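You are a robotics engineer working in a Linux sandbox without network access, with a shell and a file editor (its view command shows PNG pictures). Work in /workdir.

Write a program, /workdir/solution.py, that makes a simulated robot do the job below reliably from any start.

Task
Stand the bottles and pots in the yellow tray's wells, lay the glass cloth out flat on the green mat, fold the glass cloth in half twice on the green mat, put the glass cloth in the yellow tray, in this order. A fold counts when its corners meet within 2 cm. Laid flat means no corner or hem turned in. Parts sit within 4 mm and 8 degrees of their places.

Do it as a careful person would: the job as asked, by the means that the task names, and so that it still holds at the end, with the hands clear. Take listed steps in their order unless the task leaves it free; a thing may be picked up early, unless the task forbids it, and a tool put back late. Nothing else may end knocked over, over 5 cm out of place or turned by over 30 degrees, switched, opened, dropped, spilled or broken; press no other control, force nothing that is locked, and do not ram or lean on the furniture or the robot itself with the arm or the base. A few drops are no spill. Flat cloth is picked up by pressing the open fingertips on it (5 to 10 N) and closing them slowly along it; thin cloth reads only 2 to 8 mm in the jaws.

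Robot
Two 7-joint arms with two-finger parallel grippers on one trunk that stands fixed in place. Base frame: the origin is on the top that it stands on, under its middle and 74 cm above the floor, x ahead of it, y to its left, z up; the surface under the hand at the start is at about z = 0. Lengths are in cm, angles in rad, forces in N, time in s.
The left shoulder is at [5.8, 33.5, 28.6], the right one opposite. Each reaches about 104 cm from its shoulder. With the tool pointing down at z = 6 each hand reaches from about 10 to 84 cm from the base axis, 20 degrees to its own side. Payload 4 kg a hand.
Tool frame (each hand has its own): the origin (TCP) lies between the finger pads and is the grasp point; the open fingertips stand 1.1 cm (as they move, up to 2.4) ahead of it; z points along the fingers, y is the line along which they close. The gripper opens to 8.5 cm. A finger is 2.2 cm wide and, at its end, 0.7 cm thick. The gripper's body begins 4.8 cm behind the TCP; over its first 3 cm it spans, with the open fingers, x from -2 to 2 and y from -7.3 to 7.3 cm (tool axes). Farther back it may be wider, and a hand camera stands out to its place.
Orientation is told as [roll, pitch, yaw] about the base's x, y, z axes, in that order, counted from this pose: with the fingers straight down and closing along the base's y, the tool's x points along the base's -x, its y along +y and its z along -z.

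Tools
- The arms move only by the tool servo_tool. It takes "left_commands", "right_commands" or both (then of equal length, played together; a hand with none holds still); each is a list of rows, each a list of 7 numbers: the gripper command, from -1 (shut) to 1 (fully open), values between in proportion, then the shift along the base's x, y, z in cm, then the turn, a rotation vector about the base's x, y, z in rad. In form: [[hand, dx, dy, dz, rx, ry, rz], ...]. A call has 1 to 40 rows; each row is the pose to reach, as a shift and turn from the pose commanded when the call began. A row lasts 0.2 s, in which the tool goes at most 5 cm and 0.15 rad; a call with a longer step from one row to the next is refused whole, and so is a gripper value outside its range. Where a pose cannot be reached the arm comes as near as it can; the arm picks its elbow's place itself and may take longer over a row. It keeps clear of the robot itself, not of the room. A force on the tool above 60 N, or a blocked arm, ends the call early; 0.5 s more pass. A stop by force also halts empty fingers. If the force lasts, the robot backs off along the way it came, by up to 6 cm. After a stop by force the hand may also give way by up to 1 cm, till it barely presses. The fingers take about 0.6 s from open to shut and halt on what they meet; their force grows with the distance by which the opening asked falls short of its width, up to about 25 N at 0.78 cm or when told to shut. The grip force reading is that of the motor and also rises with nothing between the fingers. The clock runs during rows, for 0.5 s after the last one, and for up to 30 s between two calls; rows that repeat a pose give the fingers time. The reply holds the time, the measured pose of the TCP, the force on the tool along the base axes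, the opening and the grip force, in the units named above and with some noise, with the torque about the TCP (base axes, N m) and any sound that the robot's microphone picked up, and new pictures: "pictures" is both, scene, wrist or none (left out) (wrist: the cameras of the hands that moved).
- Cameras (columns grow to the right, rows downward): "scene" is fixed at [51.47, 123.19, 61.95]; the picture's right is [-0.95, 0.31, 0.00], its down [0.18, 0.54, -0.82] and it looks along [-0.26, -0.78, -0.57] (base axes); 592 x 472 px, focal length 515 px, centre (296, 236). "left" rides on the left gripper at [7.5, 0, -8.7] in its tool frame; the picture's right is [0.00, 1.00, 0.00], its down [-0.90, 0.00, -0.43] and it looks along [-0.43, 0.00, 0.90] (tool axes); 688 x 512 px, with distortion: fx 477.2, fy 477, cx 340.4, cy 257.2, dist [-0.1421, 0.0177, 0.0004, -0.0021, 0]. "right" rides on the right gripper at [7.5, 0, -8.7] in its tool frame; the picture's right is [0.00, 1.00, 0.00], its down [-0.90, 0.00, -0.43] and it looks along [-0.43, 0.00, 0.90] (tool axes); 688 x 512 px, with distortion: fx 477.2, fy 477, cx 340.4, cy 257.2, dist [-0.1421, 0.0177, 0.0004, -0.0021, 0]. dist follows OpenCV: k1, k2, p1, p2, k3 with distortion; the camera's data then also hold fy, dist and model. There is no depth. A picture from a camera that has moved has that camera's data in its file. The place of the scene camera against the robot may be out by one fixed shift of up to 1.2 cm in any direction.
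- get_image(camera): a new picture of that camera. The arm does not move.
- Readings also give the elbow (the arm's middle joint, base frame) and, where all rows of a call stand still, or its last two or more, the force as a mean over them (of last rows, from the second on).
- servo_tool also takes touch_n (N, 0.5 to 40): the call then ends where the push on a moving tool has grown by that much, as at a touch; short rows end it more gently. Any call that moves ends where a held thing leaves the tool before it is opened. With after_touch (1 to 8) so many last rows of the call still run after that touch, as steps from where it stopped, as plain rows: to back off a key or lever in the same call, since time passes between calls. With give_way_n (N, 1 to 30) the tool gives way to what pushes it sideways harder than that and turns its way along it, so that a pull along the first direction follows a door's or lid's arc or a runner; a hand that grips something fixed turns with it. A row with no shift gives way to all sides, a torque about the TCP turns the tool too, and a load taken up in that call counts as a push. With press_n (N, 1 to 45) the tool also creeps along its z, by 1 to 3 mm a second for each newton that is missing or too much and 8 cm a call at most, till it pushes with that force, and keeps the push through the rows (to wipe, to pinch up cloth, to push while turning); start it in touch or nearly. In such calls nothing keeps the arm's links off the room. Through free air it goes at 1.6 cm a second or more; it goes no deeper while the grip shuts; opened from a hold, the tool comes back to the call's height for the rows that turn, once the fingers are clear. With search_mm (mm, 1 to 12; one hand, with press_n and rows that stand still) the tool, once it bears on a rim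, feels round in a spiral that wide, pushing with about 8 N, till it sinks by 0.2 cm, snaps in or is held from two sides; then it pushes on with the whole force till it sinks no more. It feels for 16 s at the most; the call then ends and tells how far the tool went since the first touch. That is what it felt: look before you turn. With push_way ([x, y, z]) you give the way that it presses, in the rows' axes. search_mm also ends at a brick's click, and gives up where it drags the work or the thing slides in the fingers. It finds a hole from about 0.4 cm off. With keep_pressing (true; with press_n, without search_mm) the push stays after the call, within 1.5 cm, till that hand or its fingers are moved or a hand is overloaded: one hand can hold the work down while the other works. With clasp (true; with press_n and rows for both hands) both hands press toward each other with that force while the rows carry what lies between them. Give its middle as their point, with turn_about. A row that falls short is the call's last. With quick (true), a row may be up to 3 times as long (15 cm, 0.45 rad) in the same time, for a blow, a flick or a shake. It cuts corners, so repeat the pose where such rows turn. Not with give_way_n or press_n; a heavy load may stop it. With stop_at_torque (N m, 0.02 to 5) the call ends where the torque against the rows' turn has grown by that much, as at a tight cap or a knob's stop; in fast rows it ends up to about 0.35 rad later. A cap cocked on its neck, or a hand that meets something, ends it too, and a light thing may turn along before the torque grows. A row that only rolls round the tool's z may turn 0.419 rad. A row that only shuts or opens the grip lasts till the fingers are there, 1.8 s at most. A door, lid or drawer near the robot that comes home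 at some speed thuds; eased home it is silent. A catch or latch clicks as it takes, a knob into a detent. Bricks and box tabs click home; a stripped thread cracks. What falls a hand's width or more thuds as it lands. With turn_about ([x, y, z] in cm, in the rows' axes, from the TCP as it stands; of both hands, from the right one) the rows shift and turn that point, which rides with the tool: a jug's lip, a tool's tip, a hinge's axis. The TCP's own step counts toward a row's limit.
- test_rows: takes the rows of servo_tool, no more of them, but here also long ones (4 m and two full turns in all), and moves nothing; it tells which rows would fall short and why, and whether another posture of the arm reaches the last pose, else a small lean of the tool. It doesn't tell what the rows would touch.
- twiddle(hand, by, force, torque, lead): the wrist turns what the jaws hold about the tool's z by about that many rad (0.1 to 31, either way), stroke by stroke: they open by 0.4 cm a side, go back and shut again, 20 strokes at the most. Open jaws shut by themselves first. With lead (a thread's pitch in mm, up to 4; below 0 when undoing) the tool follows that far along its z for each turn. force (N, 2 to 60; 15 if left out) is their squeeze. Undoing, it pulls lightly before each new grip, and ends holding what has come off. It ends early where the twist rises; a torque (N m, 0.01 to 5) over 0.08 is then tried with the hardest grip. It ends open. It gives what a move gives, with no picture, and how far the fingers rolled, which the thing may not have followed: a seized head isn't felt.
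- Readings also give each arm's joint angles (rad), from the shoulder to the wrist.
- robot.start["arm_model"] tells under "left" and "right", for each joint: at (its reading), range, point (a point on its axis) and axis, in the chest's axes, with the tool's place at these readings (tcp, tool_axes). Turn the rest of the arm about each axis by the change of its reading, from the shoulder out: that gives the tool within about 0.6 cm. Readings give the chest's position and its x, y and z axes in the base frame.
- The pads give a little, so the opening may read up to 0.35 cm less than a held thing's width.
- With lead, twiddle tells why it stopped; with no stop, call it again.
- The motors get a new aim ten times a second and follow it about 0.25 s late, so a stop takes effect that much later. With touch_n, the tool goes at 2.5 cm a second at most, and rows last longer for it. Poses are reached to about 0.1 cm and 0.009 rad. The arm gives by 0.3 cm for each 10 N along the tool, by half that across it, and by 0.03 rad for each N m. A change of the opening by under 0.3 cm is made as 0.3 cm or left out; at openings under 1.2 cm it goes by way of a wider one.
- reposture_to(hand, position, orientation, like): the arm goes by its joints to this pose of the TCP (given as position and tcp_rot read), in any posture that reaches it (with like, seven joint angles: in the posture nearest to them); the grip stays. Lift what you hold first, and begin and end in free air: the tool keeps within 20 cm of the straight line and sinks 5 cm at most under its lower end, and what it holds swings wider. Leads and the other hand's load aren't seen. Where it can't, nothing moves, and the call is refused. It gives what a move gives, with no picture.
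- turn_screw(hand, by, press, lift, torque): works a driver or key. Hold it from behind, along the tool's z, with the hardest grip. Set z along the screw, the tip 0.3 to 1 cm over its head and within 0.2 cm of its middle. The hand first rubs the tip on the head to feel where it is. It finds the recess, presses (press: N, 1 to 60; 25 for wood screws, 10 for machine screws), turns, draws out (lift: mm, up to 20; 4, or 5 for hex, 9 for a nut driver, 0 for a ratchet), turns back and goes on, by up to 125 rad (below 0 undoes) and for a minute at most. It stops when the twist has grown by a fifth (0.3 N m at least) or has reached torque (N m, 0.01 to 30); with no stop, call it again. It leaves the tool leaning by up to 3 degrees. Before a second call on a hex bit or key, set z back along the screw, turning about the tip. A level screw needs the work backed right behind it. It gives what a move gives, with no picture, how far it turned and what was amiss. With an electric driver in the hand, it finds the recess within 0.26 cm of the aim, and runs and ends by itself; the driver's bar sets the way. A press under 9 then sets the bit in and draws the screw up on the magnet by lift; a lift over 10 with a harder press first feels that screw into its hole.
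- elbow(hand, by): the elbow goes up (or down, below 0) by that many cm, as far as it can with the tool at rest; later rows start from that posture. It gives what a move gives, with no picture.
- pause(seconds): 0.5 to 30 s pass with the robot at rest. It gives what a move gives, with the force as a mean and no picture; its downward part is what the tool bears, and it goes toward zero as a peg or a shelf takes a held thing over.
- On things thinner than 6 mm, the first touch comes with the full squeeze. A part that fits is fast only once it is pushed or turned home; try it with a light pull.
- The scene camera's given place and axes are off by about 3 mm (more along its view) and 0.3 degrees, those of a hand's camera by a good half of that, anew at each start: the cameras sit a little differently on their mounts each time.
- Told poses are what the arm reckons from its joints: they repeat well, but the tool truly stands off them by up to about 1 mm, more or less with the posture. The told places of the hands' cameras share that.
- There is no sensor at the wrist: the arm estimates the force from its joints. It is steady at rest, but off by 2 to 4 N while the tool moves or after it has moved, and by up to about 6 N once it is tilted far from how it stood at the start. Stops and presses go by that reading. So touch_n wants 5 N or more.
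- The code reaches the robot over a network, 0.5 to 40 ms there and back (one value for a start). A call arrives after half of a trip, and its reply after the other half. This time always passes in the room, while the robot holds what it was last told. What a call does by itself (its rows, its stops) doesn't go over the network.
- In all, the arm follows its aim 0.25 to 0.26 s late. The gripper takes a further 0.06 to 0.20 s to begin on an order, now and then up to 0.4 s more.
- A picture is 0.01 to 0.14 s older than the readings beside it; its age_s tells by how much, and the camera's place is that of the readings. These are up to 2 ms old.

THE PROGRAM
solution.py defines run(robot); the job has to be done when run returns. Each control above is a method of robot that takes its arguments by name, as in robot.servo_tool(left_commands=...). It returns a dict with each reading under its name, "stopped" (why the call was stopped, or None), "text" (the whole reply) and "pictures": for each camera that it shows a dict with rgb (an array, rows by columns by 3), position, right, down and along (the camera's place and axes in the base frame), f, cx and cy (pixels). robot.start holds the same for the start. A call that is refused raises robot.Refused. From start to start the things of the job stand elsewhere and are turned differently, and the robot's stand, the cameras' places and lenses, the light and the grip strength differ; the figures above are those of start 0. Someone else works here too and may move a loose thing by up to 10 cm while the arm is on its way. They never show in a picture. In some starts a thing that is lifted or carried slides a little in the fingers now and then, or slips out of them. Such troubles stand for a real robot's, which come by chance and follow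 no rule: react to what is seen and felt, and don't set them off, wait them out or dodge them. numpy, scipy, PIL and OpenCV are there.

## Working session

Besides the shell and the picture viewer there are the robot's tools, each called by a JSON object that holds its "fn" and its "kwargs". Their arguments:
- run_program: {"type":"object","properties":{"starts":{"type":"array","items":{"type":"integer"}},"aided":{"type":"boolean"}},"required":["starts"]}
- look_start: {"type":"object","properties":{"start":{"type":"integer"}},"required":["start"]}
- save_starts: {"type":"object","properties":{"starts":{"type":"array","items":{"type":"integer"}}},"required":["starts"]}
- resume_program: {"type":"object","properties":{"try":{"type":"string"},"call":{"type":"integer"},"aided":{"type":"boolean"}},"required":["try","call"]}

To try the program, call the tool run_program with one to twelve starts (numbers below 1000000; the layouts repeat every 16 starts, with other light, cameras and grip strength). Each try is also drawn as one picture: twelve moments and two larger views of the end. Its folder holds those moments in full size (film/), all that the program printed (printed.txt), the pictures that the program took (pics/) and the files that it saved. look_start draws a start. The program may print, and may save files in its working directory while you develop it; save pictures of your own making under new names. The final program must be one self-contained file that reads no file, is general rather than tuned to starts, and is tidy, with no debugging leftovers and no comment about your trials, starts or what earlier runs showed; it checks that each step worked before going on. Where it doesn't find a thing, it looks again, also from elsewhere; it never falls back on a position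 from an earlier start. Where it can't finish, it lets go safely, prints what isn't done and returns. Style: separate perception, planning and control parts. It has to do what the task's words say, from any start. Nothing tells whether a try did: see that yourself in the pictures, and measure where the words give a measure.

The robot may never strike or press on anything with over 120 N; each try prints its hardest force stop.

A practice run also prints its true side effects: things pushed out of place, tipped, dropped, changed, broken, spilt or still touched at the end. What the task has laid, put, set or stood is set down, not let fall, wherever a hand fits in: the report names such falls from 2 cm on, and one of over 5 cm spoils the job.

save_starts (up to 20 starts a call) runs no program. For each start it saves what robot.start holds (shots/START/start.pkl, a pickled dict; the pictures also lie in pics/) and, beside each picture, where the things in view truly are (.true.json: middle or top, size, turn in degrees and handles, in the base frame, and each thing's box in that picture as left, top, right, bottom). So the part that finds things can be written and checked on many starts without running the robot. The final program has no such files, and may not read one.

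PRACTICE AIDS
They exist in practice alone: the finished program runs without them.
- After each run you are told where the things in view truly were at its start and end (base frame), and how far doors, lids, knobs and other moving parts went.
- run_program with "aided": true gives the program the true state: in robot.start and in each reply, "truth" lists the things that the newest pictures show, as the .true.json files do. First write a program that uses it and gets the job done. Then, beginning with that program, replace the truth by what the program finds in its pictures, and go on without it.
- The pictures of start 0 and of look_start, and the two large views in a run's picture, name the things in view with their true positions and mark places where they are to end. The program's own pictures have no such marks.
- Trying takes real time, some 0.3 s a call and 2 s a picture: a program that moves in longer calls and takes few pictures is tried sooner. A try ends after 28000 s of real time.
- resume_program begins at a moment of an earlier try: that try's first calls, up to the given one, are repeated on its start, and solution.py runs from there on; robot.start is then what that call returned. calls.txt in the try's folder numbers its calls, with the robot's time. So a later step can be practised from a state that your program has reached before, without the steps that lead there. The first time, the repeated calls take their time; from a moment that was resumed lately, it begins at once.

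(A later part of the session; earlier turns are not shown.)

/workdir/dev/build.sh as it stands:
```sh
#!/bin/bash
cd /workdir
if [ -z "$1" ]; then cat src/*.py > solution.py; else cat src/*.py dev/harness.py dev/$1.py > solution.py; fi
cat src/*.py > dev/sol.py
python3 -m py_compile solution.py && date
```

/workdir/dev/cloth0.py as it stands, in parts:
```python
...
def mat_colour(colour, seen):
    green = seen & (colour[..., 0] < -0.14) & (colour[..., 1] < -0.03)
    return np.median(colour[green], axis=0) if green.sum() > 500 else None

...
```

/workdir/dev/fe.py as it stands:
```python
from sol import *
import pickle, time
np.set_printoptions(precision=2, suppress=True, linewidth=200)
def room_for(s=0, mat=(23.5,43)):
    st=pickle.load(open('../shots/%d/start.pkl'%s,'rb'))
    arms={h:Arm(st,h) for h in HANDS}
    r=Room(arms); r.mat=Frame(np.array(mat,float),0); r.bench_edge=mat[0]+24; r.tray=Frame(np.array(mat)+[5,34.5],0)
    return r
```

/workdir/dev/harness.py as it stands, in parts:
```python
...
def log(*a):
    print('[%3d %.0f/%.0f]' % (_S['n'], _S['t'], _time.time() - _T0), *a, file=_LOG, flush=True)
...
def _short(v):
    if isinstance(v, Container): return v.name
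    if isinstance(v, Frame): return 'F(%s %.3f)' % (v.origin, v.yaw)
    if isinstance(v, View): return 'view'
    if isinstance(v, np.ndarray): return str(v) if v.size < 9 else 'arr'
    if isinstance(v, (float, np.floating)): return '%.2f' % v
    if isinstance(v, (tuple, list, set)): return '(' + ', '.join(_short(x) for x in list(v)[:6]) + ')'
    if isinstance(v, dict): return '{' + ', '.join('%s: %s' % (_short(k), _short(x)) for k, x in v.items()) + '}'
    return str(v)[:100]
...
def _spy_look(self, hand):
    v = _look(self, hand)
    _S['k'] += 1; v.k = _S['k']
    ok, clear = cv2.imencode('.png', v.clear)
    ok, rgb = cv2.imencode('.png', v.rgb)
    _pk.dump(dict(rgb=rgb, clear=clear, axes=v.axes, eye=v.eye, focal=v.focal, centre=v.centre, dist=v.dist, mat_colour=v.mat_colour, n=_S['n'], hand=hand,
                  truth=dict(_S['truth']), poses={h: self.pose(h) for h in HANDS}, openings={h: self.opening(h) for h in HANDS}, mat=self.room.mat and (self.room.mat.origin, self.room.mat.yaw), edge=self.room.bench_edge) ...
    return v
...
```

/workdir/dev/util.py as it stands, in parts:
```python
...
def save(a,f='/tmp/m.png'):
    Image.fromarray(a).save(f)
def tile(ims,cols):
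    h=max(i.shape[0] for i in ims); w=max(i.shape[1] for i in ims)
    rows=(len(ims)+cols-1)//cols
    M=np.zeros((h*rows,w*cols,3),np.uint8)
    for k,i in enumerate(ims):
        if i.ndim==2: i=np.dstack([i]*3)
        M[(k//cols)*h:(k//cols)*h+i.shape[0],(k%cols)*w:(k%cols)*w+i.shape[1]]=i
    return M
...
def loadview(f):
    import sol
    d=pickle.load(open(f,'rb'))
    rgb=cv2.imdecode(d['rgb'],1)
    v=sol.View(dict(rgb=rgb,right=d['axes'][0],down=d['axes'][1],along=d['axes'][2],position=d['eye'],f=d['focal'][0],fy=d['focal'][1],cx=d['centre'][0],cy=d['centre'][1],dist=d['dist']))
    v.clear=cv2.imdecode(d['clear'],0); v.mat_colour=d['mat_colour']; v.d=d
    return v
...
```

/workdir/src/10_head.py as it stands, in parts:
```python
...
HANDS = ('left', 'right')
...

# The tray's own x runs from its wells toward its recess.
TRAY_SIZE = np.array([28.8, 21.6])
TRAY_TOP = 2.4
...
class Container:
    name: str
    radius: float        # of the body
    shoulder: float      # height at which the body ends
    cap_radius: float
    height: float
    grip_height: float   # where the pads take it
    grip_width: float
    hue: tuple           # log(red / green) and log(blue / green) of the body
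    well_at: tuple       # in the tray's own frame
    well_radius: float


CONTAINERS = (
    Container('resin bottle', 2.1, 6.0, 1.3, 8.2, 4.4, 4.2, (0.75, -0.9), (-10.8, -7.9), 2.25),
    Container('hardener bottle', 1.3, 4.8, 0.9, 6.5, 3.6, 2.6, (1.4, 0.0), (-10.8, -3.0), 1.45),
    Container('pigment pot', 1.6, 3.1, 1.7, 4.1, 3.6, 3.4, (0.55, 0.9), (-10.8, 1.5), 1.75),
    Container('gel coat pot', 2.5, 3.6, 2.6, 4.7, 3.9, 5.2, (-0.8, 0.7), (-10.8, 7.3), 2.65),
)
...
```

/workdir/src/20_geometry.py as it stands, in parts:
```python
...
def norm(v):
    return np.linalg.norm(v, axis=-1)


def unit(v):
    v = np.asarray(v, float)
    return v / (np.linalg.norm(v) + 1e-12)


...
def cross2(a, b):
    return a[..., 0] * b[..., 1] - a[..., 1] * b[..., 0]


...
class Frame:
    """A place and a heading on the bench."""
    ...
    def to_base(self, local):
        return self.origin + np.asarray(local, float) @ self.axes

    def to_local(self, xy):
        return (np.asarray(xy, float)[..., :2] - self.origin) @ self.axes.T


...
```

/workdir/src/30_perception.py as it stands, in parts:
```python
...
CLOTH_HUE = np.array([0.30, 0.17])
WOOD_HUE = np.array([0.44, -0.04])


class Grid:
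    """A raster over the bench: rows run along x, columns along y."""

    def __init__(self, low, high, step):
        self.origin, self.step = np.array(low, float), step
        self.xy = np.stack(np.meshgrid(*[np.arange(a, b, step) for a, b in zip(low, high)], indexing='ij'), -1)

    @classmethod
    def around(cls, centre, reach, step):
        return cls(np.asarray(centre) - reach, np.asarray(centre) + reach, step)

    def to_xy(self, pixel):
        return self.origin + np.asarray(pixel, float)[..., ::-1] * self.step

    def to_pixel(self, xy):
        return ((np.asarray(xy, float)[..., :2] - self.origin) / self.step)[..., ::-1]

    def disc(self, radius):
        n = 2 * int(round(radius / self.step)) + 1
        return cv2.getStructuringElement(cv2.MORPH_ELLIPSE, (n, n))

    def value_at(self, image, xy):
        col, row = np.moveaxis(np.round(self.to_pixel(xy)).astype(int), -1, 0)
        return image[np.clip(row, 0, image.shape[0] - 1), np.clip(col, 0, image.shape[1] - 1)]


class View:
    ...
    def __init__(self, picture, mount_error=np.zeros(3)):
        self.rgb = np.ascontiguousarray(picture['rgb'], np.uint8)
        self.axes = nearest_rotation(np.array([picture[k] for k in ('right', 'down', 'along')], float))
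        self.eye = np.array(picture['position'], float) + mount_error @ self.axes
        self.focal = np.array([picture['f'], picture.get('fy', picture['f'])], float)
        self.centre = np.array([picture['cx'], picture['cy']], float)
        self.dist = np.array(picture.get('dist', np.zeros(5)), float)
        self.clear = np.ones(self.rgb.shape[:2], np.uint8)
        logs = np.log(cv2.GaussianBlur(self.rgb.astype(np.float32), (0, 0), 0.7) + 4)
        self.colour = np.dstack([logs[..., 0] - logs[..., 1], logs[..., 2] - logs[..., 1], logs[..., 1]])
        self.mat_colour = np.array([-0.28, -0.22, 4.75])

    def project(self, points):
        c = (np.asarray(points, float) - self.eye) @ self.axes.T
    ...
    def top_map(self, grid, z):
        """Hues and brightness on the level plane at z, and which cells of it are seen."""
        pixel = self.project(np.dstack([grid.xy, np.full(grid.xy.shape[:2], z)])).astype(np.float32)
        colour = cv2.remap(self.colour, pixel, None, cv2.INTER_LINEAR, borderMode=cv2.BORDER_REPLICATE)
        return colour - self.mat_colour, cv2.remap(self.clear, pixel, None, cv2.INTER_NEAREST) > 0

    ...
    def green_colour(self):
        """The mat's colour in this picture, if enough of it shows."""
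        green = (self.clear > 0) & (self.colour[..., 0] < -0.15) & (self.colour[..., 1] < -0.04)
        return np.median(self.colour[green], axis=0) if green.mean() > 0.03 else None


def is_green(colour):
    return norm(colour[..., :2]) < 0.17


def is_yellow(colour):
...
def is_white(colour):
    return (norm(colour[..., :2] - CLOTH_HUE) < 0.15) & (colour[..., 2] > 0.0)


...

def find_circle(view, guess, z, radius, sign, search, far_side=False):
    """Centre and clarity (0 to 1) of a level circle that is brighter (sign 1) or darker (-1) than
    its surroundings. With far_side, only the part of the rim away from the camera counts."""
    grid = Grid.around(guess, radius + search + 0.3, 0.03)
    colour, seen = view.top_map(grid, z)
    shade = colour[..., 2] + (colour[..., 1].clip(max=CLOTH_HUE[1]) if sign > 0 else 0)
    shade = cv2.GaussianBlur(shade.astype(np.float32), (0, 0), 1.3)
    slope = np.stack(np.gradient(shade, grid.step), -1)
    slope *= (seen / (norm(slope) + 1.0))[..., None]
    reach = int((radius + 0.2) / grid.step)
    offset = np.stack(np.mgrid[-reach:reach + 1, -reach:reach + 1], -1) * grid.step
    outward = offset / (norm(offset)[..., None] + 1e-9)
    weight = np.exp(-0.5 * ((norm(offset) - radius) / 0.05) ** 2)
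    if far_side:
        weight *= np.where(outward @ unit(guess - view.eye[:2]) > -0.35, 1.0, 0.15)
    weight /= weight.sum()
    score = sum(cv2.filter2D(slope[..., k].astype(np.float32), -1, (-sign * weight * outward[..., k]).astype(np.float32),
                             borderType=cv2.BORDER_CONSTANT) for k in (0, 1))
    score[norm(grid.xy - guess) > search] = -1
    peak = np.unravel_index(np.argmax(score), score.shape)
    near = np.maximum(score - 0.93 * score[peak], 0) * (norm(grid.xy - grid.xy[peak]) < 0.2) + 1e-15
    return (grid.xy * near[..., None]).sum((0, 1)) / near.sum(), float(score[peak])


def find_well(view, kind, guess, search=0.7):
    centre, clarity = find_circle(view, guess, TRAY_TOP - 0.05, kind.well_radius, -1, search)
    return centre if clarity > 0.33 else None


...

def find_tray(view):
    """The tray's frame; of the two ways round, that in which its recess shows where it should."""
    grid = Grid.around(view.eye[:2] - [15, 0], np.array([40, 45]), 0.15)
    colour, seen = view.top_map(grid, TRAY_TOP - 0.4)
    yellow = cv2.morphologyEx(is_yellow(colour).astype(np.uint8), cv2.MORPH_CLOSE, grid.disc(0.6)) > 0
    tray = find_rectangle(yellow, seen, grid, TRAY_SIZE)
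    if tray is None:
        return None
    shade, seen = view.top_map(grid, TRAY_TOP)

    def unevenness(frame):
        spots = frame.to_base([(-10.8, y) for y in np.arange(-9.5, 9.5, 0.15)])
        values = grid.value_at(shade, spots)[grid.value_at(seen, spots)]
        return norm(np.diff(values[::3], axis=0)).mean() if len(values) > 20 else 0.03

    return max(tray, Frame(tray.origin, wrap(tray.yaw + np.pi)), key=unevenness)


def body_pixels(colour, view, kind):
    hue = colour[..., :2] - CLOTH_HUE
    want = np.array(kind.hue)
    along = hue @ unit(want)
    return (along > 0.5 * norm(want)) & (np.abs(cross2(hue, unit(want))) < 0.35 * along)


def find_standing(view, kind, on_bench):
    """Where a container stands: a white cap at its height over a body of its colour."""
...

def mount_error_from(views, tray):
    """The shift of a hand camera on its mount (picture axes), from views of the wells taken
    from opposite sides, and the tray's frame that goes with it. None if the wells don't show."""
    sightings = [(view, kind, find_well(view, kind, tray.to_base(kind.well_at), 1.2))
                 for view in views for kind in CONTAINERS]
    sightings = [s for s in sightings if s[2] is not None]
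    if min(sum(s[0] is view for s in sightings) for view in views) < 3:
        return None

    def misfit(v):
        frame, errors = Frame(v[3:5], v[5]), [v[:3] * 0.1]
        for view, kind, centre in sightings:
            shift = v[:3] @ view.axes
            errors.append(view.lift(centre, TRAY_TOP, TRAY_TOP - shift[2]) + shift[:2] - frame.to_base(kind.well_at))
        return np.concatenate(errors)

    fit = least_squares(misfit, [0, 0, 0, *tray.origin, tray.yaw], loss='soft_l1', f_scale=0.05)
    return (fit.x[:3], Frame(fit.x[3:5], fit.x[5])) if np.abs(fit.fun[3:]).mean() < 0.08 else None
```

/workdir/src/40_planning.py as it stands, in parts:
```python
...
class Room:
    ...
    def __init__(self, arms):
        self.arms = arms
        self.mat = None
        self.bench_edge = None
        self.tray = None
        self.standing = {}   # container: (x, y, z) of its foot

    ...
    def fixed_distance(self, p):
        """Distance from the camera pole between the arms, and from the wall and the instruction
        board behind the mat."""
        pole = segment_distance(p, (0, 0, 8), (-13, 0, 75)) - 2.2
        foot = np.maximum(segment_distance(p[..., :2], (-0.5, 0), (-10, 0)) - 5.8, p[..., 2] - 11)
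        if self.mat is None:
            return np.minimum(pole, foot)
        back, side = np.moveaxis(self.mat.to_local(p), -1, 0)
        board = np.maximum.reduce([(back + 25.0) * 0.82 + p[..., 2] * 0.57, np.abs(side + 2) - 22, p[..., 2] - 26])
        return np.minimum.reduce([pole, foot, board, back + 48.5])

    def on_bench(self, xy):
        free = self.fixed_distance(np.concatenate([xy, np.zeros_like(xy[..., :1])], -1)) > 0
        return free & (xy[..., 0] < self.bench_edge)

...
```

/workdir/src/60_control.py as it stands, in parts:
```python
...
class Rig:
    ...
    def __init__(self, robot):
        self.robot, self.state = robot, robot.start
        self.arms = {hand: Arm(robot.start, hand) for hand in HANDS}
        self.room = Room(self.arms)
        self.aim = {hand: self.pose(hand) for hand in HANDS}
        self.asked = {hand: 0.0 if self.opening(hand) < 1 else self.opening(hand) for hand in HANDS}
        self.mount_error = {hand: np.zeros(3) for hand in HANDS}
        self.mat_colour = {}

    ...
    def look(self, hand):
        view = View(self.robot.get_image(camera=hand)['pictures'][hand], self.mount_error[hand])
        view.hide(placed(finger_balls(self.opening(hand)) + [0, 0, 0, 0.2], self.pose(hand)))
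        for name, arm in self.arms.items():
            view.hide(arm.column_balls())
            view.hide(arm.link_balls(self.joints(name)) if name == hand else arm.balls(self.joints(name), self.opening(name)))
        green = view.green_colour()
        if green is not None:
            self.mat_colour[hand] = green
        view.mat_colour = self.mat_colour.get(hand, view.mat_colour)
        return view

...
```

```bash
cd /workdir && python3 - <<'E'
import re
p='src/30_perception.py'; s=open(p).read()
s=s.replace("""    return (norm(colour[..., :2] - CLOTH_HUE) < 0.15) & (colour[..., 2] > 0.0)
""","""    return (norm(colour[..., :2] - CLOTH_HUE) < 0.16) & (colour[..., 2] > -0.7)


def is_bare(colour):
    return is_green(colour) | (norm(colour[..., :2] - WOOD_HUE) < 0.13)
""")
s=s.replace("""def find_circle(""","""def board_votes(view, mat):
    \"\"\"How well the picture agrees with each of BOARD_PLACES: the face pale, the bench round it bare.\"\"\"
    grid = Grid.around(np.zeros(2), np.array([6.0, BOARD_WIDTH / 2 + 4]), 0.7)
    local = grid.xy.reshape(-1, 2) + 0.01
    local = local[local[:, 0] < 2]
    on_face = (local[:, 0] < 0) & (np.abs(local[:, 1]) < BOARD_WIDTH / 2)
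    heights = np.where(on_face, -local[:, 0] * np.tan(BOARD_SLOPE), 0)
    keep = heights < 4
    colour = view.colour - view.mat_colour
    pale = np.pad(np.where(is_bare(colour), -1, is_white(colour)) * view.clear.astype(int), 1)
    votes = []
    for x, y, yaw in BOARD_PLACES:
        points = np.c_[mat.to_base(Frame(np.array([x, y]), yaw).to_base(local[keep])), heights[keep]]
        col, row = np.clip(np.round(view.project(points)).astype(int) + 1, 0, np.array(pale.shape[::-1]) - 1).T
        votes.append(pale[row, col] @ np.where(on_face[keep], 1, -1))
    return np.array(votes)


def find_circle(""",1)
open(p,'w').write(s)
p='src/10_head.py'; s=open(p).read()
s=s.replace("""# The tray's own x""","""# The instruction board leans back behind the mat. Its places: the middle of its foot, in the mat's frame.
BOARD_WIDTH, BOARD_HEIGHT, BOARD_SLOPE = 42.0, 26.5, 0.94
BOARD_PLACES = [(x, y, yaw) for x in np.arange(-31, -20, 0.7) for y in np.arange(-14, 16) for yaw in np.arange(-2, 3) * 0.05]

# The tray's own x""")
open(p,'w').write(s)
E
dev/build.sh t_bottles; cd dev; python3 - <<'E'
from util import *
from fe import *
for run in sorted(glob.glob('../runs/007*')):
    fs=sorted(glob.glob(run+'/v*.pkl')); last=pickle.load(open(fs[-1],'rb')); mat=Frame(*last['mat']); tot=0
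    t=last['truth']['repair kit leaflet']; print(run,'true foot',mat.to_local(np.array(t['centre'][:2])+[9.65,0]),np.radians(t['yaw']-90))
    for f in (fs[0],fs[1],fs[4]):
        v=loadview(f); t0=time.time(); s=board_votes(v,mat); tot=tot+s
        print('   ',f[-8:],np.array(BOARD_PLACES[np.argmax(s)]),s.max(),'cum',np.array(BOARD_PLACES[np.argmax(tot)]),'%.1fs'%(time.time()-t0))
E
```

```text
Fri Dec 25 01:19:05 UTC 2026
../runs/007_start0 true foot [-26.47   3.1 ] 0.0
    v001.pkl [-26.1   3.    0. ] 274 cum [-26.1   3.    0. ] 1.1s
    v002.pkl [-26.1   5.    0. ] 184 cum [-26.1   3.    0. ] 1.1s
    v005.pkl [-26.1   2.    0. ] 170 cum [-26.1   3.    0. ] 1.0s
../runs/007_start10 true foot [-24.77   5.89] -0.06981317007977318
    v001.pkl [-25.4    5.    -0.05] 298 cum [-25.4    5.    -0.05] 1.0s
    v002.pkl [-25.4    5.    -0.05] 199 cum [-25.4    5.    -0.05] 0.9s
    v005.pkl [-25.4    3.    -0.05] 100 cum [-25.4    5.    -0.05] 1.2s
../runs/007_start15 true foot [-24.92   8.47] -0.017453292519943295
    v001.pkl [-24.7   3.    0. ] 285 cum [-24.7   3.    0. ] 1.2s
    v002.pkl [-24.7  10.    0. ] 242 cum [-24.7  10.    0. ] 1.3s
    v005.pkl [-23.3  -3.    0.1] 151 cum [-24.7   8.    0. ] 1.2s
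../runs/007_start4 true foot [-24.72   6.31] -0.03490658503988659
    v001.pkl [-24.7   2.    0. ] 282 cum [-24.7   2.    0. ] 1.2s
    v002.pkl [-24.7    8.    -0.05] 226 cum [-24.7   6.    0. ] 1.2s
    v005.pkl [-24.7   5.    0. ] 174 cum [-24.7   6.    0. ] 1.2s
```

```bash
cd /workdir && python3 - <<'E'
p='src/30_perception.py'; s=open(p).read()
a=s.index("def board_votes"); b=s.index("def find_circle")
s=s[:a]+'''def board_votes(view, mat):
    """How well the picture agrees with each of BOARD_PLACES: the face pale, the bench round it bare."""
    local = Grid((-2.75, -BOARD_WIDTH / 2 - 3.5), (2, BOARD_WIDTH / 2 + 4), 1.0).xy.reshape(-1, 2)
    on_face = (local[:, 0] < 0) & (np.abs(local[:, 1]) < BOARD_WIDTH / 2)
    spots = np.array([mat.to_base(place.to_base(local)) for place in BOARD_PLACES])
    heights = np.broadcast_to(np.where(on_face, -local[:, 0] * np.tan(BOARD_SLOPE), 0), spots.shape[:2])
    colour = view.colour - view.mat_colour
    pale = np.pad(np.where(is_bare(colour), -1, is_white(colour)) * view.clear.astype(int), 1)
    pixel = np.clip(np.round(view.project(np.dstack([spots, heights]))).astype(int) + 1, 0, np.array(pale.shape[::-1]) - 1)
    return pale[pixel[..., 1], pixel[..., 0]] @ np.where(on_face, 1, -1)


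'''+s[b:]
s=s.replace('''class Grid:''','''# Where the middle of the instruction board's foot may be, in the mat's frame.
BOARD_PLACES = [Frame(np.array([x, y]), yaw)
                for x in np.arange(-31, -20, 0.7) for y in np.arange(-14, 16) for yaw in np.arange(-2, 3) * 0.05]


class Grid:''',1)
open(p,'w').write(s)
p='src/10_head.py'; s=open(p).read()
a=s.index("# The instruction board leans"); b=s.index("# The tray's own x")
s=s[:a]+"""# The instruction board leans back behind the mat.
BOARD_WIDTH, BOARD_HEIGHT, BOARD_SLOPE = 42.0, 26.5, 0.94

"""+s[b:]
open(p,'w').write(s)
p='src/40_planning.py'; s=open(p).read()
s=s.replace("""        back, side = np.moveaxis(self.mat.to_local(p), -1, 0)
        board = np.maximum.reduce([(back + 25.0) * 0.82 + p[..., 2] * 0.57, np.abs(side + 2) - 22, p[..., 2] - 26])
        return np.minimum.reduce([pole, foot, board, back + 48.5])
""","""        local, z = self.mat.to_local(p), p[..., 2]
        ahead, aside = np.moveaxis(BOARD_PLACES[np.argmax(self.board_votes)].to_local(local), -1, 0)
        board = np.maximum.reduce([(ahead - 0.5) * np.sin(BOARD_SLOPE) + z * np.cos(BOARD_SLOPE),
                                   np.abs(aside) - BOARD_WIDTH / 2 - 1, z - BOARD_HEIGHT])
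        return np.minimum.reduce([pole, foot, board, local[..., 0] + 48.5])
""")
s=s.replace("""        self.tray = None
        self.standing""","""        self.board_votes = np.zeros(len(BOARD_PLACES))
        self.tray = None
        self.standing""")
open(p,'w').write(s)
E
dev/build.sh t_bottles; cd dev; cat > ev_stand.py <<'E'
from util import *
from fe import *
import sys, sol
pat=sys.argv[1]
rec=[]
for run in sorted(glob.glob('../runs/'+pat)):
    fs=sorted(glob.glob(run+'/v*.pkl')); seen=set()
    for f in fs:
        v=loadview(f)
        if v.eye[2]<38 or v.d['mat'] is None: continue
        key=(tuple(np.round(v.eye/3)),str([v.d['truth'].get(k.name,{}).get('centre') for k in CONTAINERS]))
        if key in seen: continue
        seen.add(key)
        mat=Frame(*v.d['mat']); onb=lambda xy:(xy[...,0]<mat.origin[0]+24)
        out=[]
        for k in CONTAINERS:
            t=v.d['truth'].get(k.name)
            r=find_standing(v,k,onb)
            if t is None: out.append('?'+str(r)); continue
            c=np.array(t['centre']); px=v.project(np.array([c+[0,0,k.height/2],c-[0,0,k.height/2]]))
            vis=all(10<p[0]<678 and 10<p[1]<502 and v.clear[int(p[1]),int(p[0])] for p in px)
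            if r is None: out.append('MISS' if vis else '-')
            else:
                e=r-c[:2]; out.append(('BAD' if norm(e)>0.7 else '')+'%.2f,%.2f'%tuple(e))
        tr=find_tray(v); tt=v.d['truth'].get('yellow tray')
        print(run[-10:],f[-8:-4],v.eye.round(),out, 'tray', None if tr is None else (tr.origin-tt['centre'][:2], round(tr.yaw,3)))
E
python3 ev_stand.py '007*'
```

```text
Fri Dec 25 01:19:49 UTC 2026
007_start0 v002 [41. 75. 52.] ['-', '0.14,0.08', '-', 'BAD0.86,0.02'] tray (array([0.11, 0.02]), np.float64(0.0))
007_start0 v005 [35.  9. 52.] ['0.09,-0.10', '-', '0.06,-0.11', '-'] tray None
007_start0 v008 [42. 85. 52.] ['-', '-', '-', '0.06,-0.02'] tray (array([-0.09, -0.03]), np.float64(-0.005))
007_start0 v009 [31. 17. 52.] ['0.02,-0.12', '0.03,-0.08', '0.03,-0.15', '-'] tray None
007_start0 v011 [44. 43. 52.] ['-', '0.02,-0.02', '-', '-'] tray (array([ 0.03, -0.91]), np.float64(0.003))
007_start0 v015 [42. 85. 52.] ['BAD17.39,59.93', 'BAD-1.39,-0.80', '-', '0.07,0.02'] tray (array([-0.01,  0.01]), np.float64(-0.001))
007_start0 v016 [41. 75. 52.] ['BAD17.54,60.00', 'BAD-1.32,-0.24', '-', '0.11,0.04'] tray (array([ 0.07, -0.  ]), np.float64(0.002))
007_start0 v020 [32. 17. 52.] ['0.08,-0.08', '-', '0.05,-0.09', '-'] tray None
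007_start0 v025 [33. 81. 52.] ['-', 'BAD-0.91,-0.69', 'MISS', '0.23,-0.07'] tray (array([-0.12, -0.04]), np.float64(0.006))
07_start10 v002 [35. 70. 52.] ['-', '-0.25,-0.28', '-', 'MISS'] tray (array([-0.12, -0.14]), np.float64(0.003))
07_start10 v005 [30.  4. 52.] ['-0.28,-0.06', '-', '-0.18,-0.09', '-'] tray None
07_start10 v010 [27. 76. 52.] ['-0.34,-0.25', '-0.27,-0.15', '-', 'MISS'] tray (array([-0.4 , -0.02]), np.float64(-0.001))
07_start10 v015 [30.  4. 52.] ['-', '-', '-0.18,-0.06', '-'] tray None
07_start10 v020 [30.  4. 52.] ['-', '-', '-', '-'] tray None
07_start10 v021 [26. 12. 52.] ['-', '-', '-', '-'] tray None
07_start10 v022 [43. -7. 52.] ['-', '-', '-', '-'] tray None
07_start10 v023 [38. 38. 52.] ['-0.53,0.32', '-0.51,0.32', '-0.51,0.33', '-0.33,0.23'] tray None
07_start15 v002 [41. 75. 52.] ['-', '-0.04,-0.13', '-', 'BAD0.76,-0.32'] tray (array([-0.05, -0.07]), np.float64(0.002))
07_start15 v005 [36.  9. 52.] ['0.05,-0.24', '-', '0.18,-0.26', '-'] tray None
07_start15 v010 [41. 75. 52.] ['-0.20,-0.28', '-0.02,-0.22', '-', 'BAD0.75,-0.44'] tray (array([-0.03, -0.15]), np.float64(0.005))
07_start15 v015 [32. 17. 52.] ['-', '-', '0.11,-0.23', '-'] tray None
07_start15 v020 [33. 81. 52.] ['-0.12,-0.35', '-0.19,-0.31', 'MISS', '0.42,-0.30'] tray (array([-0.12, -0.18]), np.float64(0.004))
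007_start4 v002 [41. 75. 52.] ['-', '0.24,0.12', '-', 'MISS'] tray (array([0.22, 0.09]), np.float64(-0.002))
007_start4 v005 [36.  9. 52.] ['0.07,0.02', '-', '0.21,-0.03', '-'] tray None
007_start4 v010 [33. 81. 52.] ['-0.06,-0.17', '0.16,-0.03', '-', 'MISS'] tray (array([-0.  , -0.11]), np.float64(0.0))
007_start4 v011 [41. 75. 52.] ['-0.08,-0.06', '0.21,0.04', '-', 'MISS'] tray (array([ 0.12, -0.02]), np.float64(0.002))
007_start4 v013 [42. 85. 52.] ['MISS', '0.08,0.02', '-', 'MISS'] tray (array([-0.01, -0.02]), np.float64(-0.001))
007_start4 v018 [32. 17. 52.] ['-', '-', '0.14,-0.07', '-'] tray None
007_start4 v023 [36.  9. 52.] ['-', '-', '-', '-'] tray None
007_start4 v024 [32. 17. 52.] ['-', '-', '-', '-'] tray None
007_start4 v025 [49. -2. 52.] ['-', '-', '-', '-'] tray None
007_start4 v026 [44. 43. 52.] ['0.06,0.36', 'BAD3.99,-4.57', 'MISS', 'MISS'] tray (array([ 0.28, -0.8 ]), np.float64(0.001))
007_start4 v027 [41. 75. 52.] ['-0.11,-0.02', '0.12,0.05', 'MISS', 'MISS'] tray (array([0.13, 0.06]), np.float64(-0.005))
007_start4 v028 [33. 81. 52.] ['-0.03,-0.14', '0.16,-0.03', 'MISS', 'MISS'] tray (array([ 0.01, -0.  ]), np.float64(-0.006))
007_start4 v029 [42. 85. 52.] ['MISS', '0.09,0.06', 'MISS', 'MISS'] tray (array([0.1 , 0.09]), np.float64(-0.005))
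```

```bash
cd /workdir/dev; python3 - <<'E'
from util import *
from fe import *
ims=[]
for run in sorted(glob.glob('../runs/007*')):
    row={}
    for f in sorted(glob.glob(run+'/v*.pkl')):
        v=loadview(f)
        for k in CONTAINERS:
            t=v.d['truth'].get(k.name)
            if t is None or t['centre'][2]>k.height/2+0.2: continue
            c=np.array(t['centre']); p=v.project(c); key=(k.name,v.eye[2]>38)
            if key in row or not(40<p[0]<650 and 40<p[1]<470 and v.clear[int(p[1]),int(p[0])]): continue
            r=int(477/norm(c-v.eye)*5.5)
            a=cv2.resize(cv2.getRectSubPix(v.rgb,(2*r,2*r),tuple(map(float,p))),(190,190),interpolation=cv2.INTER_CUBIC)
            for z,rad,col in ((k.height,k.cap_radius,(255,0,255)),(0,k.radius,(0,255,0)),(k.shoulder,k.radius,(0,255,255))):
                ring=np.array([[c[0]+rad*np.cos(a_),c[1]+rad*np.sin(a_),z] for a_ in np.arange(0,6.28,0.35)])
                for q in (v.project(ring)-p)*190/(2*r)+95: cv2.circle(a,tuple(np.round(q).astype(int).tolist()),0,col,-1)
            row[key]=a
            cc=cv2.getRectSubPix(v.colour[...,0].astype(np.float32),(r,r),tuple(map(float,p))).ravel()-v.mat_colour[0]-CLOTH_HUE[0]
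            cb=cv2.getRectSubPix(v.colour[...,1].astype(np.float32),(r,r),tuple(map(float,p))).ravel()-v.mat_colour[1]-CLOTH_HUE[1]
            h=np.c_[cc,cb]; al=h@unit(k.hue); top=h[al>np.percentile(al,93)]
            print(run[-7:],key,np.median(top,0),end=' | ')
    print()
    ims+=[row.get((k.name,far),np.zeros((190,190,3),np.uint8)) for k in CONTAINERS for far in (True,False)]
save(tile(ims,8))
E
```

```text
_start0 ('hardener bottle', np.True_) [ 1.33 -0.22] | _start0 ('gel coat pot', np.True_) [-0.45  0.65] | _start0 ('gel coat pot', np.False_) [-0.49  0.69] | _start0 ('resin bottle', np.True_) [ 0.7  -1.05] | _start0 ('pigment pot', np.True_) [0.51 0.76] | _start0 ('resin bottle', np.False_) [ 0.74 -1.13] | _start0 ('hardener bottle', np.False_) [ 1.45 -0.28] | _start0 ('pigment pot', np.False_) [0.53 0.87] | 
start10 ('pigment pot', np.True_) [0.54 0.75] | start10 ('hardener bottle', np.True_) [ 1.43 -0.38] | start10 ('gel coat pot', np.True_) [-0.15  0.38] | start10 ('hardener bottle', np.False_) [ 1.27 -0.34] | start10 ('gel coat pot', np.False_) [-0.33  0.61] | start10 ('resin bottle', np.True_) [ 0.67 -1.15] | start10 ('resin bottle', np.False_) [ 0.76 -1.07] | start10 ('pigment pot', np.False_) [0.51 0.84] | 
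start15 ('resin bottle', np.True_) [ 0.75 -0.99] | start15 ('pigment pot', np.True_) [0.53 0.87] | start15 ('hardener bottle', np.True_) [ 1.46 -0.31] | start15 ('gel coat pot', np.True_) [-0.53  0.7 ] | start15 ('gel coat pot', np.False_) [-0.55  0.7 ] | start15 ('resin bottle', np.False_) [ 0.77 -1.25] | start15 ('hardener bottle', np.False_) [ 1.38 -0.37] | start15 ('pigment pot', np.False_) [0.44 0.69] | 
_start4 ('resin bottle', np.True_) [ 0.73 -1.16] | _start4 ('pigment pot', np.True_) [0.51 0.7 ] | _start4 ('hardener bottle', np.True_) [ 1.32 -0.33] | _start4 ('gel coat pot', np.True_) [-0.13  0.34] | _start4 ('hardener bottle', np.False_) [ 1.36 -0.37] | _start4 ('gel coat pot', np.False_) [-0.51  0.72] | _start4 ('resin bottle', np.False_) [ 0.77 -1.31] | _start4 ('pigment pot', np.False_) [0.59 0.86] | 
```

View /tmp/m.png

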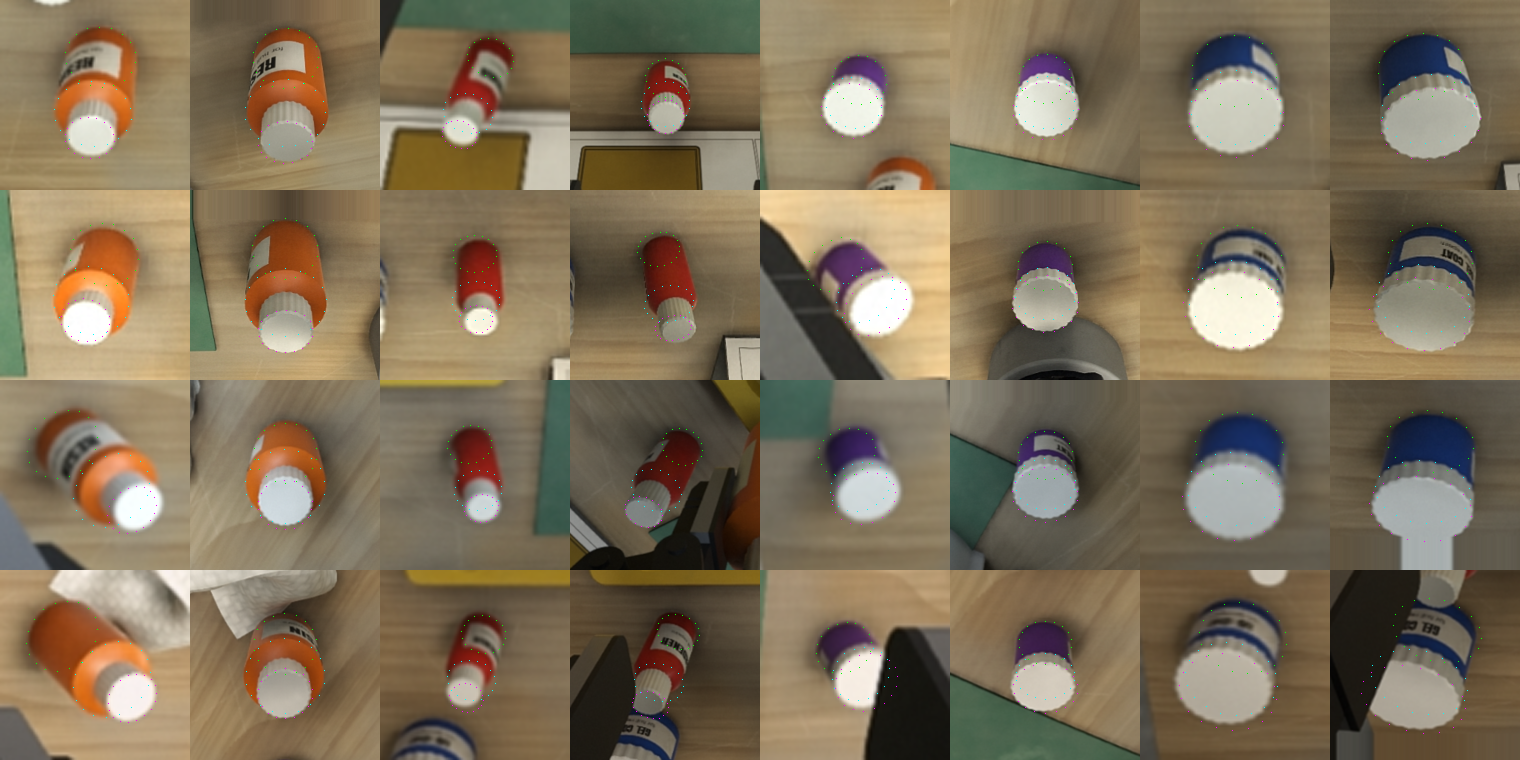

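```bash
cd /workdir && python3 - <<'E'
p='src/10_head.py'; s=open(p).read()
s=s.replace("(0.75, -0.9)","(0.74, -1.13)").replace("(1.4, 0.0)","(1.38, -0.32)").replace("(0.55, 0.9)","(0.52, 0.8)").replace("(-0.8, 0.7)","(-0.45, 0.68)")
s=s.replace("# log(red / green) and log(blue / green) of the body","# log(red / green) and log(blue / green) of the body, less those of white")
open(p,'w').write(s)
p='src/30_perception.py'; s=open(p).read()
s=s.replace("""        self.mat_colour = np.array([-0.28, -0.22, 4.75])

""","""
""")
s=s.replace("return colour - self.mat_colour, cv2.remap","return colour, cv2.remap")
s=s.replace("    colour = view.colour - view.mat_colour\n    pale = np.pad(np.where(is_bare(colour), -1, is_white(colour))","    pale = np.pad(np.where(is_bare(view.colour), -1, is_white(view.colour))")
s=s.replace("""        return np.median(self.colour[green], axis=0) if green.mean() > 0.03 else None
""","""        return np.median(self.colour[green], axis=0) if green.mean() > 0.03 else None

    def balance(self, mat_colour):
        \"\"\"Takes the camera's colour cast out; what is blown out counts as white.\"\"\"
        self.colour = (self.colour - mat_colour).astype(np.float32)
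        self.colour[self.rgb[..., 1] > 247, :2] = CLOTH_HUE
""")
s=s.replace("""WOOD_HUE = np.array([0.44, -0.04])
""","""WOOD_HUE = np.array([0.44, -0.04])
USUAL_MAT_COLOUR = np.array([-0.28, -0.22, 4.75])
""")
a=s.index("def find_circle"); b=s.index("def find_well")
s=s[:a]+'''def circle_scores(view, grid, z, radius, bright):
    """How clearly (0 to 1) a level circle, bright or dark, shows round each cell. Of a bright
    one, a cap, the rim away from the camera counts most."""
    colour, seen = view.top_map(grid, z)
    shade = colour[..., 2] + colour[..., 1].clip(max=CLOTH_HUE[1]) if bright else -colour[..., 2]
    slope = np.stack(np.gradient(cv2.GaussianBlur(shade.astype(np.float32), (0, 0), max(0.04 / grid.step, 0.6)), grid.step), -1)
    slope *= (seen / (norm(slope) + 1.0))[..., None]
    reach = int((radius + 0.2) / grid.step) + 1
    offset = np.stack(np.mgrid[-reach:reach + 1, -reach:reach + 1], -1) * grid.step
    outward = offset / (norm(offset)[..., None] + 1e-9)
    weight = np.exp(-0.5 * ((norm(offset) - radius) / max(0.05, 0.6 * grid.step)) ** 2)
    if bright:
        weight *= np.where(outward @ unit(grid.xy.mean((0, 1)) - view.eye[:2]) > -0.35, 1.0, 0.15)
    kernel = (-weight[..., None] * outward / weight.sum()).astype(np.float32)
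    return sum(cv2.filter2D(slope[..., k].astype(np.float32), -1, kernel[..., k], borderType=cv2.BORDER_CONSTANT)
               for k in (0, 1))


def find_circle(view, guess, z, radius, bright, search):
    """The centre of a clear circle near the guess, or None."""
    grid = Grid.around(guess, radius + search + 0.3, 0.03)
    score = np.where(norm(grid.xy - guess) > search, -1, circle_scores(view, grid, z, radius, bright))
    peak = np.unravel_index(np.argmax(score), score.shape)
    if score[peak] < 0.36 or norm(grid.xy[peak] - guess) > search - 0.05:
        return None
    near = np.maximum(score - 0.93 * score[peak], 0) * (norm(grid.xy - grid.xy[peak]) < 0.2)
    return (grid.xy * near[..., None]).sum((0, 1)) / near.sum()


def find_well(view, kind, guess, search=1.2):
    return find_circle(view, guess, TRAY_TOP - 0.05, kind.well_radius, False, search)


def find_cap(view, kind, guess, floor=0.0, search=1.2):
    centre = find_circle(view, guess, floor + kind.height - 0.05, kind.cap_radius - 0.03, True, search)
    if centre is None:
        return None
    colour, seen = view.top_map(Grid.around(centre, 0.55 * kind.cap_radius, 0.1), floor + kind.height)
    return centre if seen.mean() > 0.3 and is_white(colour)[seen].mean() > 0.8 else None


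'''+s[s.index("def find_tray"):]
a=s.index("def body_pixels"); b=s.index("def mount_error_from")
s=s[:a]+'''def is_body(colour, kind):
    hue, want = colour[..., :2] - CLOTH_HUE, np.array(kind.hue)
    along = hue @ unit(want)
    return (along > 0.33 * norm(want) + 0.25 * (want[1] < 0)) & (np.abs(cross2(hue, unit(want))) < 0.27 * along)


def find_standing(view, kind, on_bench):
    """Where a container stands: a white cap of its size over a body of its colour."""
    grid = Grid.around(view.eye[:2] - [18, 0], np.array([34, 42]), 0.12)

    def share(test, z, radius):
        colour, seen = view.top_map(grid, z)
        disc = grid.disc(radius).astype(np.float32)
        return cv2.filter2D((test(colour) & seen).astype(np.float32), -1, disc / disc.sum())

    coloured = share(lambda colour: is_body(colour, kind), 0.3, kind.radius)
    likely = (share(is_white, kind.height, 0.75 * kind.cap_radius) > 0.85) & (coloured > 0.03) & on_bench(grid.xy)
    score = likely * (circle_scores(view, grid, kind.height, kind.cap_radius, True) + 0.3 * np.minimum(coloured, 0.3))
    peak = np.unravel_index(np.argmax(score), score.shape)
    return find_cap(view, kind, grid.xy[peak], search=0.6) if score[peak] > 0.25 else None


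'''+s[b:]
s=s.replace("""    if tray is None:
        return None
    shade, seen""","""    if tray is None or grid.value_at(seen, tray.to_base(Grid.around((0, 0), TRAY_SIZE / 2, 1.0).xy)).mean() < 0.75:
        return None
    shade, seen""")
s=s.replace("tray.to_base(kind.well_at), 1.2))","tray.to_base(kind.well_at)))")
open(p,'w').write(s)
p='src/60_control.py'; s=open(p).read()
s=s.replace("self.mat_colour = {}","self.mat_colour = dict.fromkeys(HANDS, USUAL_MAT_COLOUR)")
s=s.replace("        view.mat_colour = self.mat_colour.get(hand, view.mat_colour)\n","        view.balance(self.mat_colour[hand])\n")
open(p,'w').write(s)
p='dev/harness.py'; s=open(p).read()
s=s.replace("mat_colour=v.mat_colour","mat_colour=self.mat_colour[hand]")
s=s.replace("    if isinstance(v, View): return 'view'\n","    if isinstance(v, View): return 'view'\n    if callable(v): return 'f'\n")
open(p,'w').write(s)
p='dev/util.py'; s=open(p).read()
s=s.replace("v.mat_colour=d['mat_colour']","v.balance(d['mat_colour'])")
open(p,'w').write(s)
E
dev/build.sh t_bottles; cd dev; python3 ev_stand.py '007*' | grep -v "'-', '-', '-', '-'" | sed 's/np.float64//; s/array//'
```

```text
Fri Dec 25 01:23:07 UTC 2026
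007_start0 v002 [41. 75. 52.] ['-', '0.14,0.08', '-', '0.20,-0.00'] tray (([0.11, 0.02]), (0.0))
007_start0 v005 [35.  9. 52.] ['0.09,-0.10', '-', '0.06,-0.11', '-'] tray None
007_start0 v008 [42. 85. 52.] ['-', '-', '-', '0.06,-0.02'] tray (([-0.09, -0.03]), (-0.005))
007_start0 v009 [31. 17. 52.] ['0.02,-0.12', '0.03,-0.08', '0.03,-0.15', '-'] tray None
007_start0 v011 [44. 43. 52.] ['-', '0.02,-0.03', '-', '-'] tray (([ 0.03, -0.91]), (0.003))
007_start0 v015 [42. 85. 52.] ['BAD17.40,59.93', 'BAD-1.39,-0.80', '-', '0.08,0.01'] tray (([-0.01,  0.01]), (-0.001))
007_start0 v016 [41. 75. 52.] ['BAD17.54,60.00', 'BAD-1.32,-0.24', '-', '0.10,-0.03'] tray (([ 0.07, -0.  ]), (0.002))
007_start0 v020 [32. 17. 52.] ['0.08,-0.08', '-', '0.05,-0.09', '-'] tray None
007_start0 v025 [33. 81. 52.] ['BAD17.81,59.47', 'BAD-0.91,-0.68', 'MISS', '0.08,-0.05'] tray (([-0.12, -0.04]), (0.006))
07_start10 v002 [35. 70. 52.] ['-', '-0.25,-0.28', '-', '-0.21,-0.24'] tray (([-0.12, -0.14]), (0.003))
07_start10 v005 [30.  4. 52.] ['-0.27,-0.06', '-', '-0.17,-0.09', '-'] tray None
07_start10 v010 [27. 76. 52.] ['-0.34,-0.26', '-0.27,-0.15', '-', '-0.20,-0.12'] tray (([-0.4 , -0.02]), (-0.001))
07_start10 v015 [30.  4. 52.] ['-', '-', '-0.18,-0.06', '-'] tray None
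07_start10 v023 [38. 38. 52.] ['-0.53,0.32', '-0.51,0.32', '-0.51,0.33', '-0.30,0.02'] tray None
07_start15 v002 [41. 75. 52.] ['-', '-0.04,-0.13', '-', '-0.02,-0.17'] tray (([-0.05, -0.07]), (0.002))
07_start15 v005 [36.  9. 52.] ['0.05,-0.24', '-', '0.07,-0.25', '-'] tray None
07_start15 v010 [41. 75. 52.] ['-0.20,-0.27', '-0.02,-0.22', '-', '0.03,-0.29'] tray (([-0.03, -0.15]), (0.005))
07_start15 v015 [32. 17. 52.] ['-', '-', '0.11,-0.23', '-'] tray None
07_start15 v020 [33. 81. 52.] ['-0.12,-0.35', '-0.19,-0.31', 'MISS', '-0.00,-0.30'] tray (([-0.12, -0.18]), (0.004))
007_start4 v002 [41. 75. 52.] ['-', '0.24,0.12', '-', '0.33,0.20'] tray (([0.22, 0.09]), (-0.002))
007_start4 v005 [36.  9. 52.] ['0.07,0.02', '-', '0.21,-0.03', '-'] tray None
007_start4 v010 [33. 81. 52.] ['-0.06,-0.18', '0.16,-0.03', '-', '0.22,0.06'] tray (([-0.  , -0.11]), (0.0))
007_start4 v011 [41. 75. 52.] ['-0.08,-0.06', '0.21,0.04', '-', '0.29,0.11'] tray (([ 0.12, -0.02]), (0.002))
007_start4 v013 [42. 85. 52.] ['MISS', '0.08,0.02', '-', '0.18,0.12'] tray (([-0.01, -0.02]), (-0.001))
007_start4 v018 [32. 17. 52.] ['-', '-', '0.14,-0.07', '-'] tray None
007_start4 v026 [44. 43. 52.] ['0.06,0.36', '-', 'MISS', 'MISS'] tray (([ 0.28, -0.8 ]), (0.001))
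007_start4 v027 [41. 75. 52.] ['-0.11,-0.02', '0.12,0.05', 'MISS', '0.21,0.13'] tray (([0.13, 0.06]), (-0.005))
007_start4 v028 [33. 81. 52.] ['-0.03,-0.14', '0.16,-0.03', 'MISS', '0.19,0.07'] tray (([ 0.01, -0.  ]), (-0.006))
007_start4 v029 [42. 85. 52.] ['-0.15,0.02', '0.09,0.06', 'MISS', '0.17,0.16'] tray (([0.1 , 0.09]), (-0.005))
```

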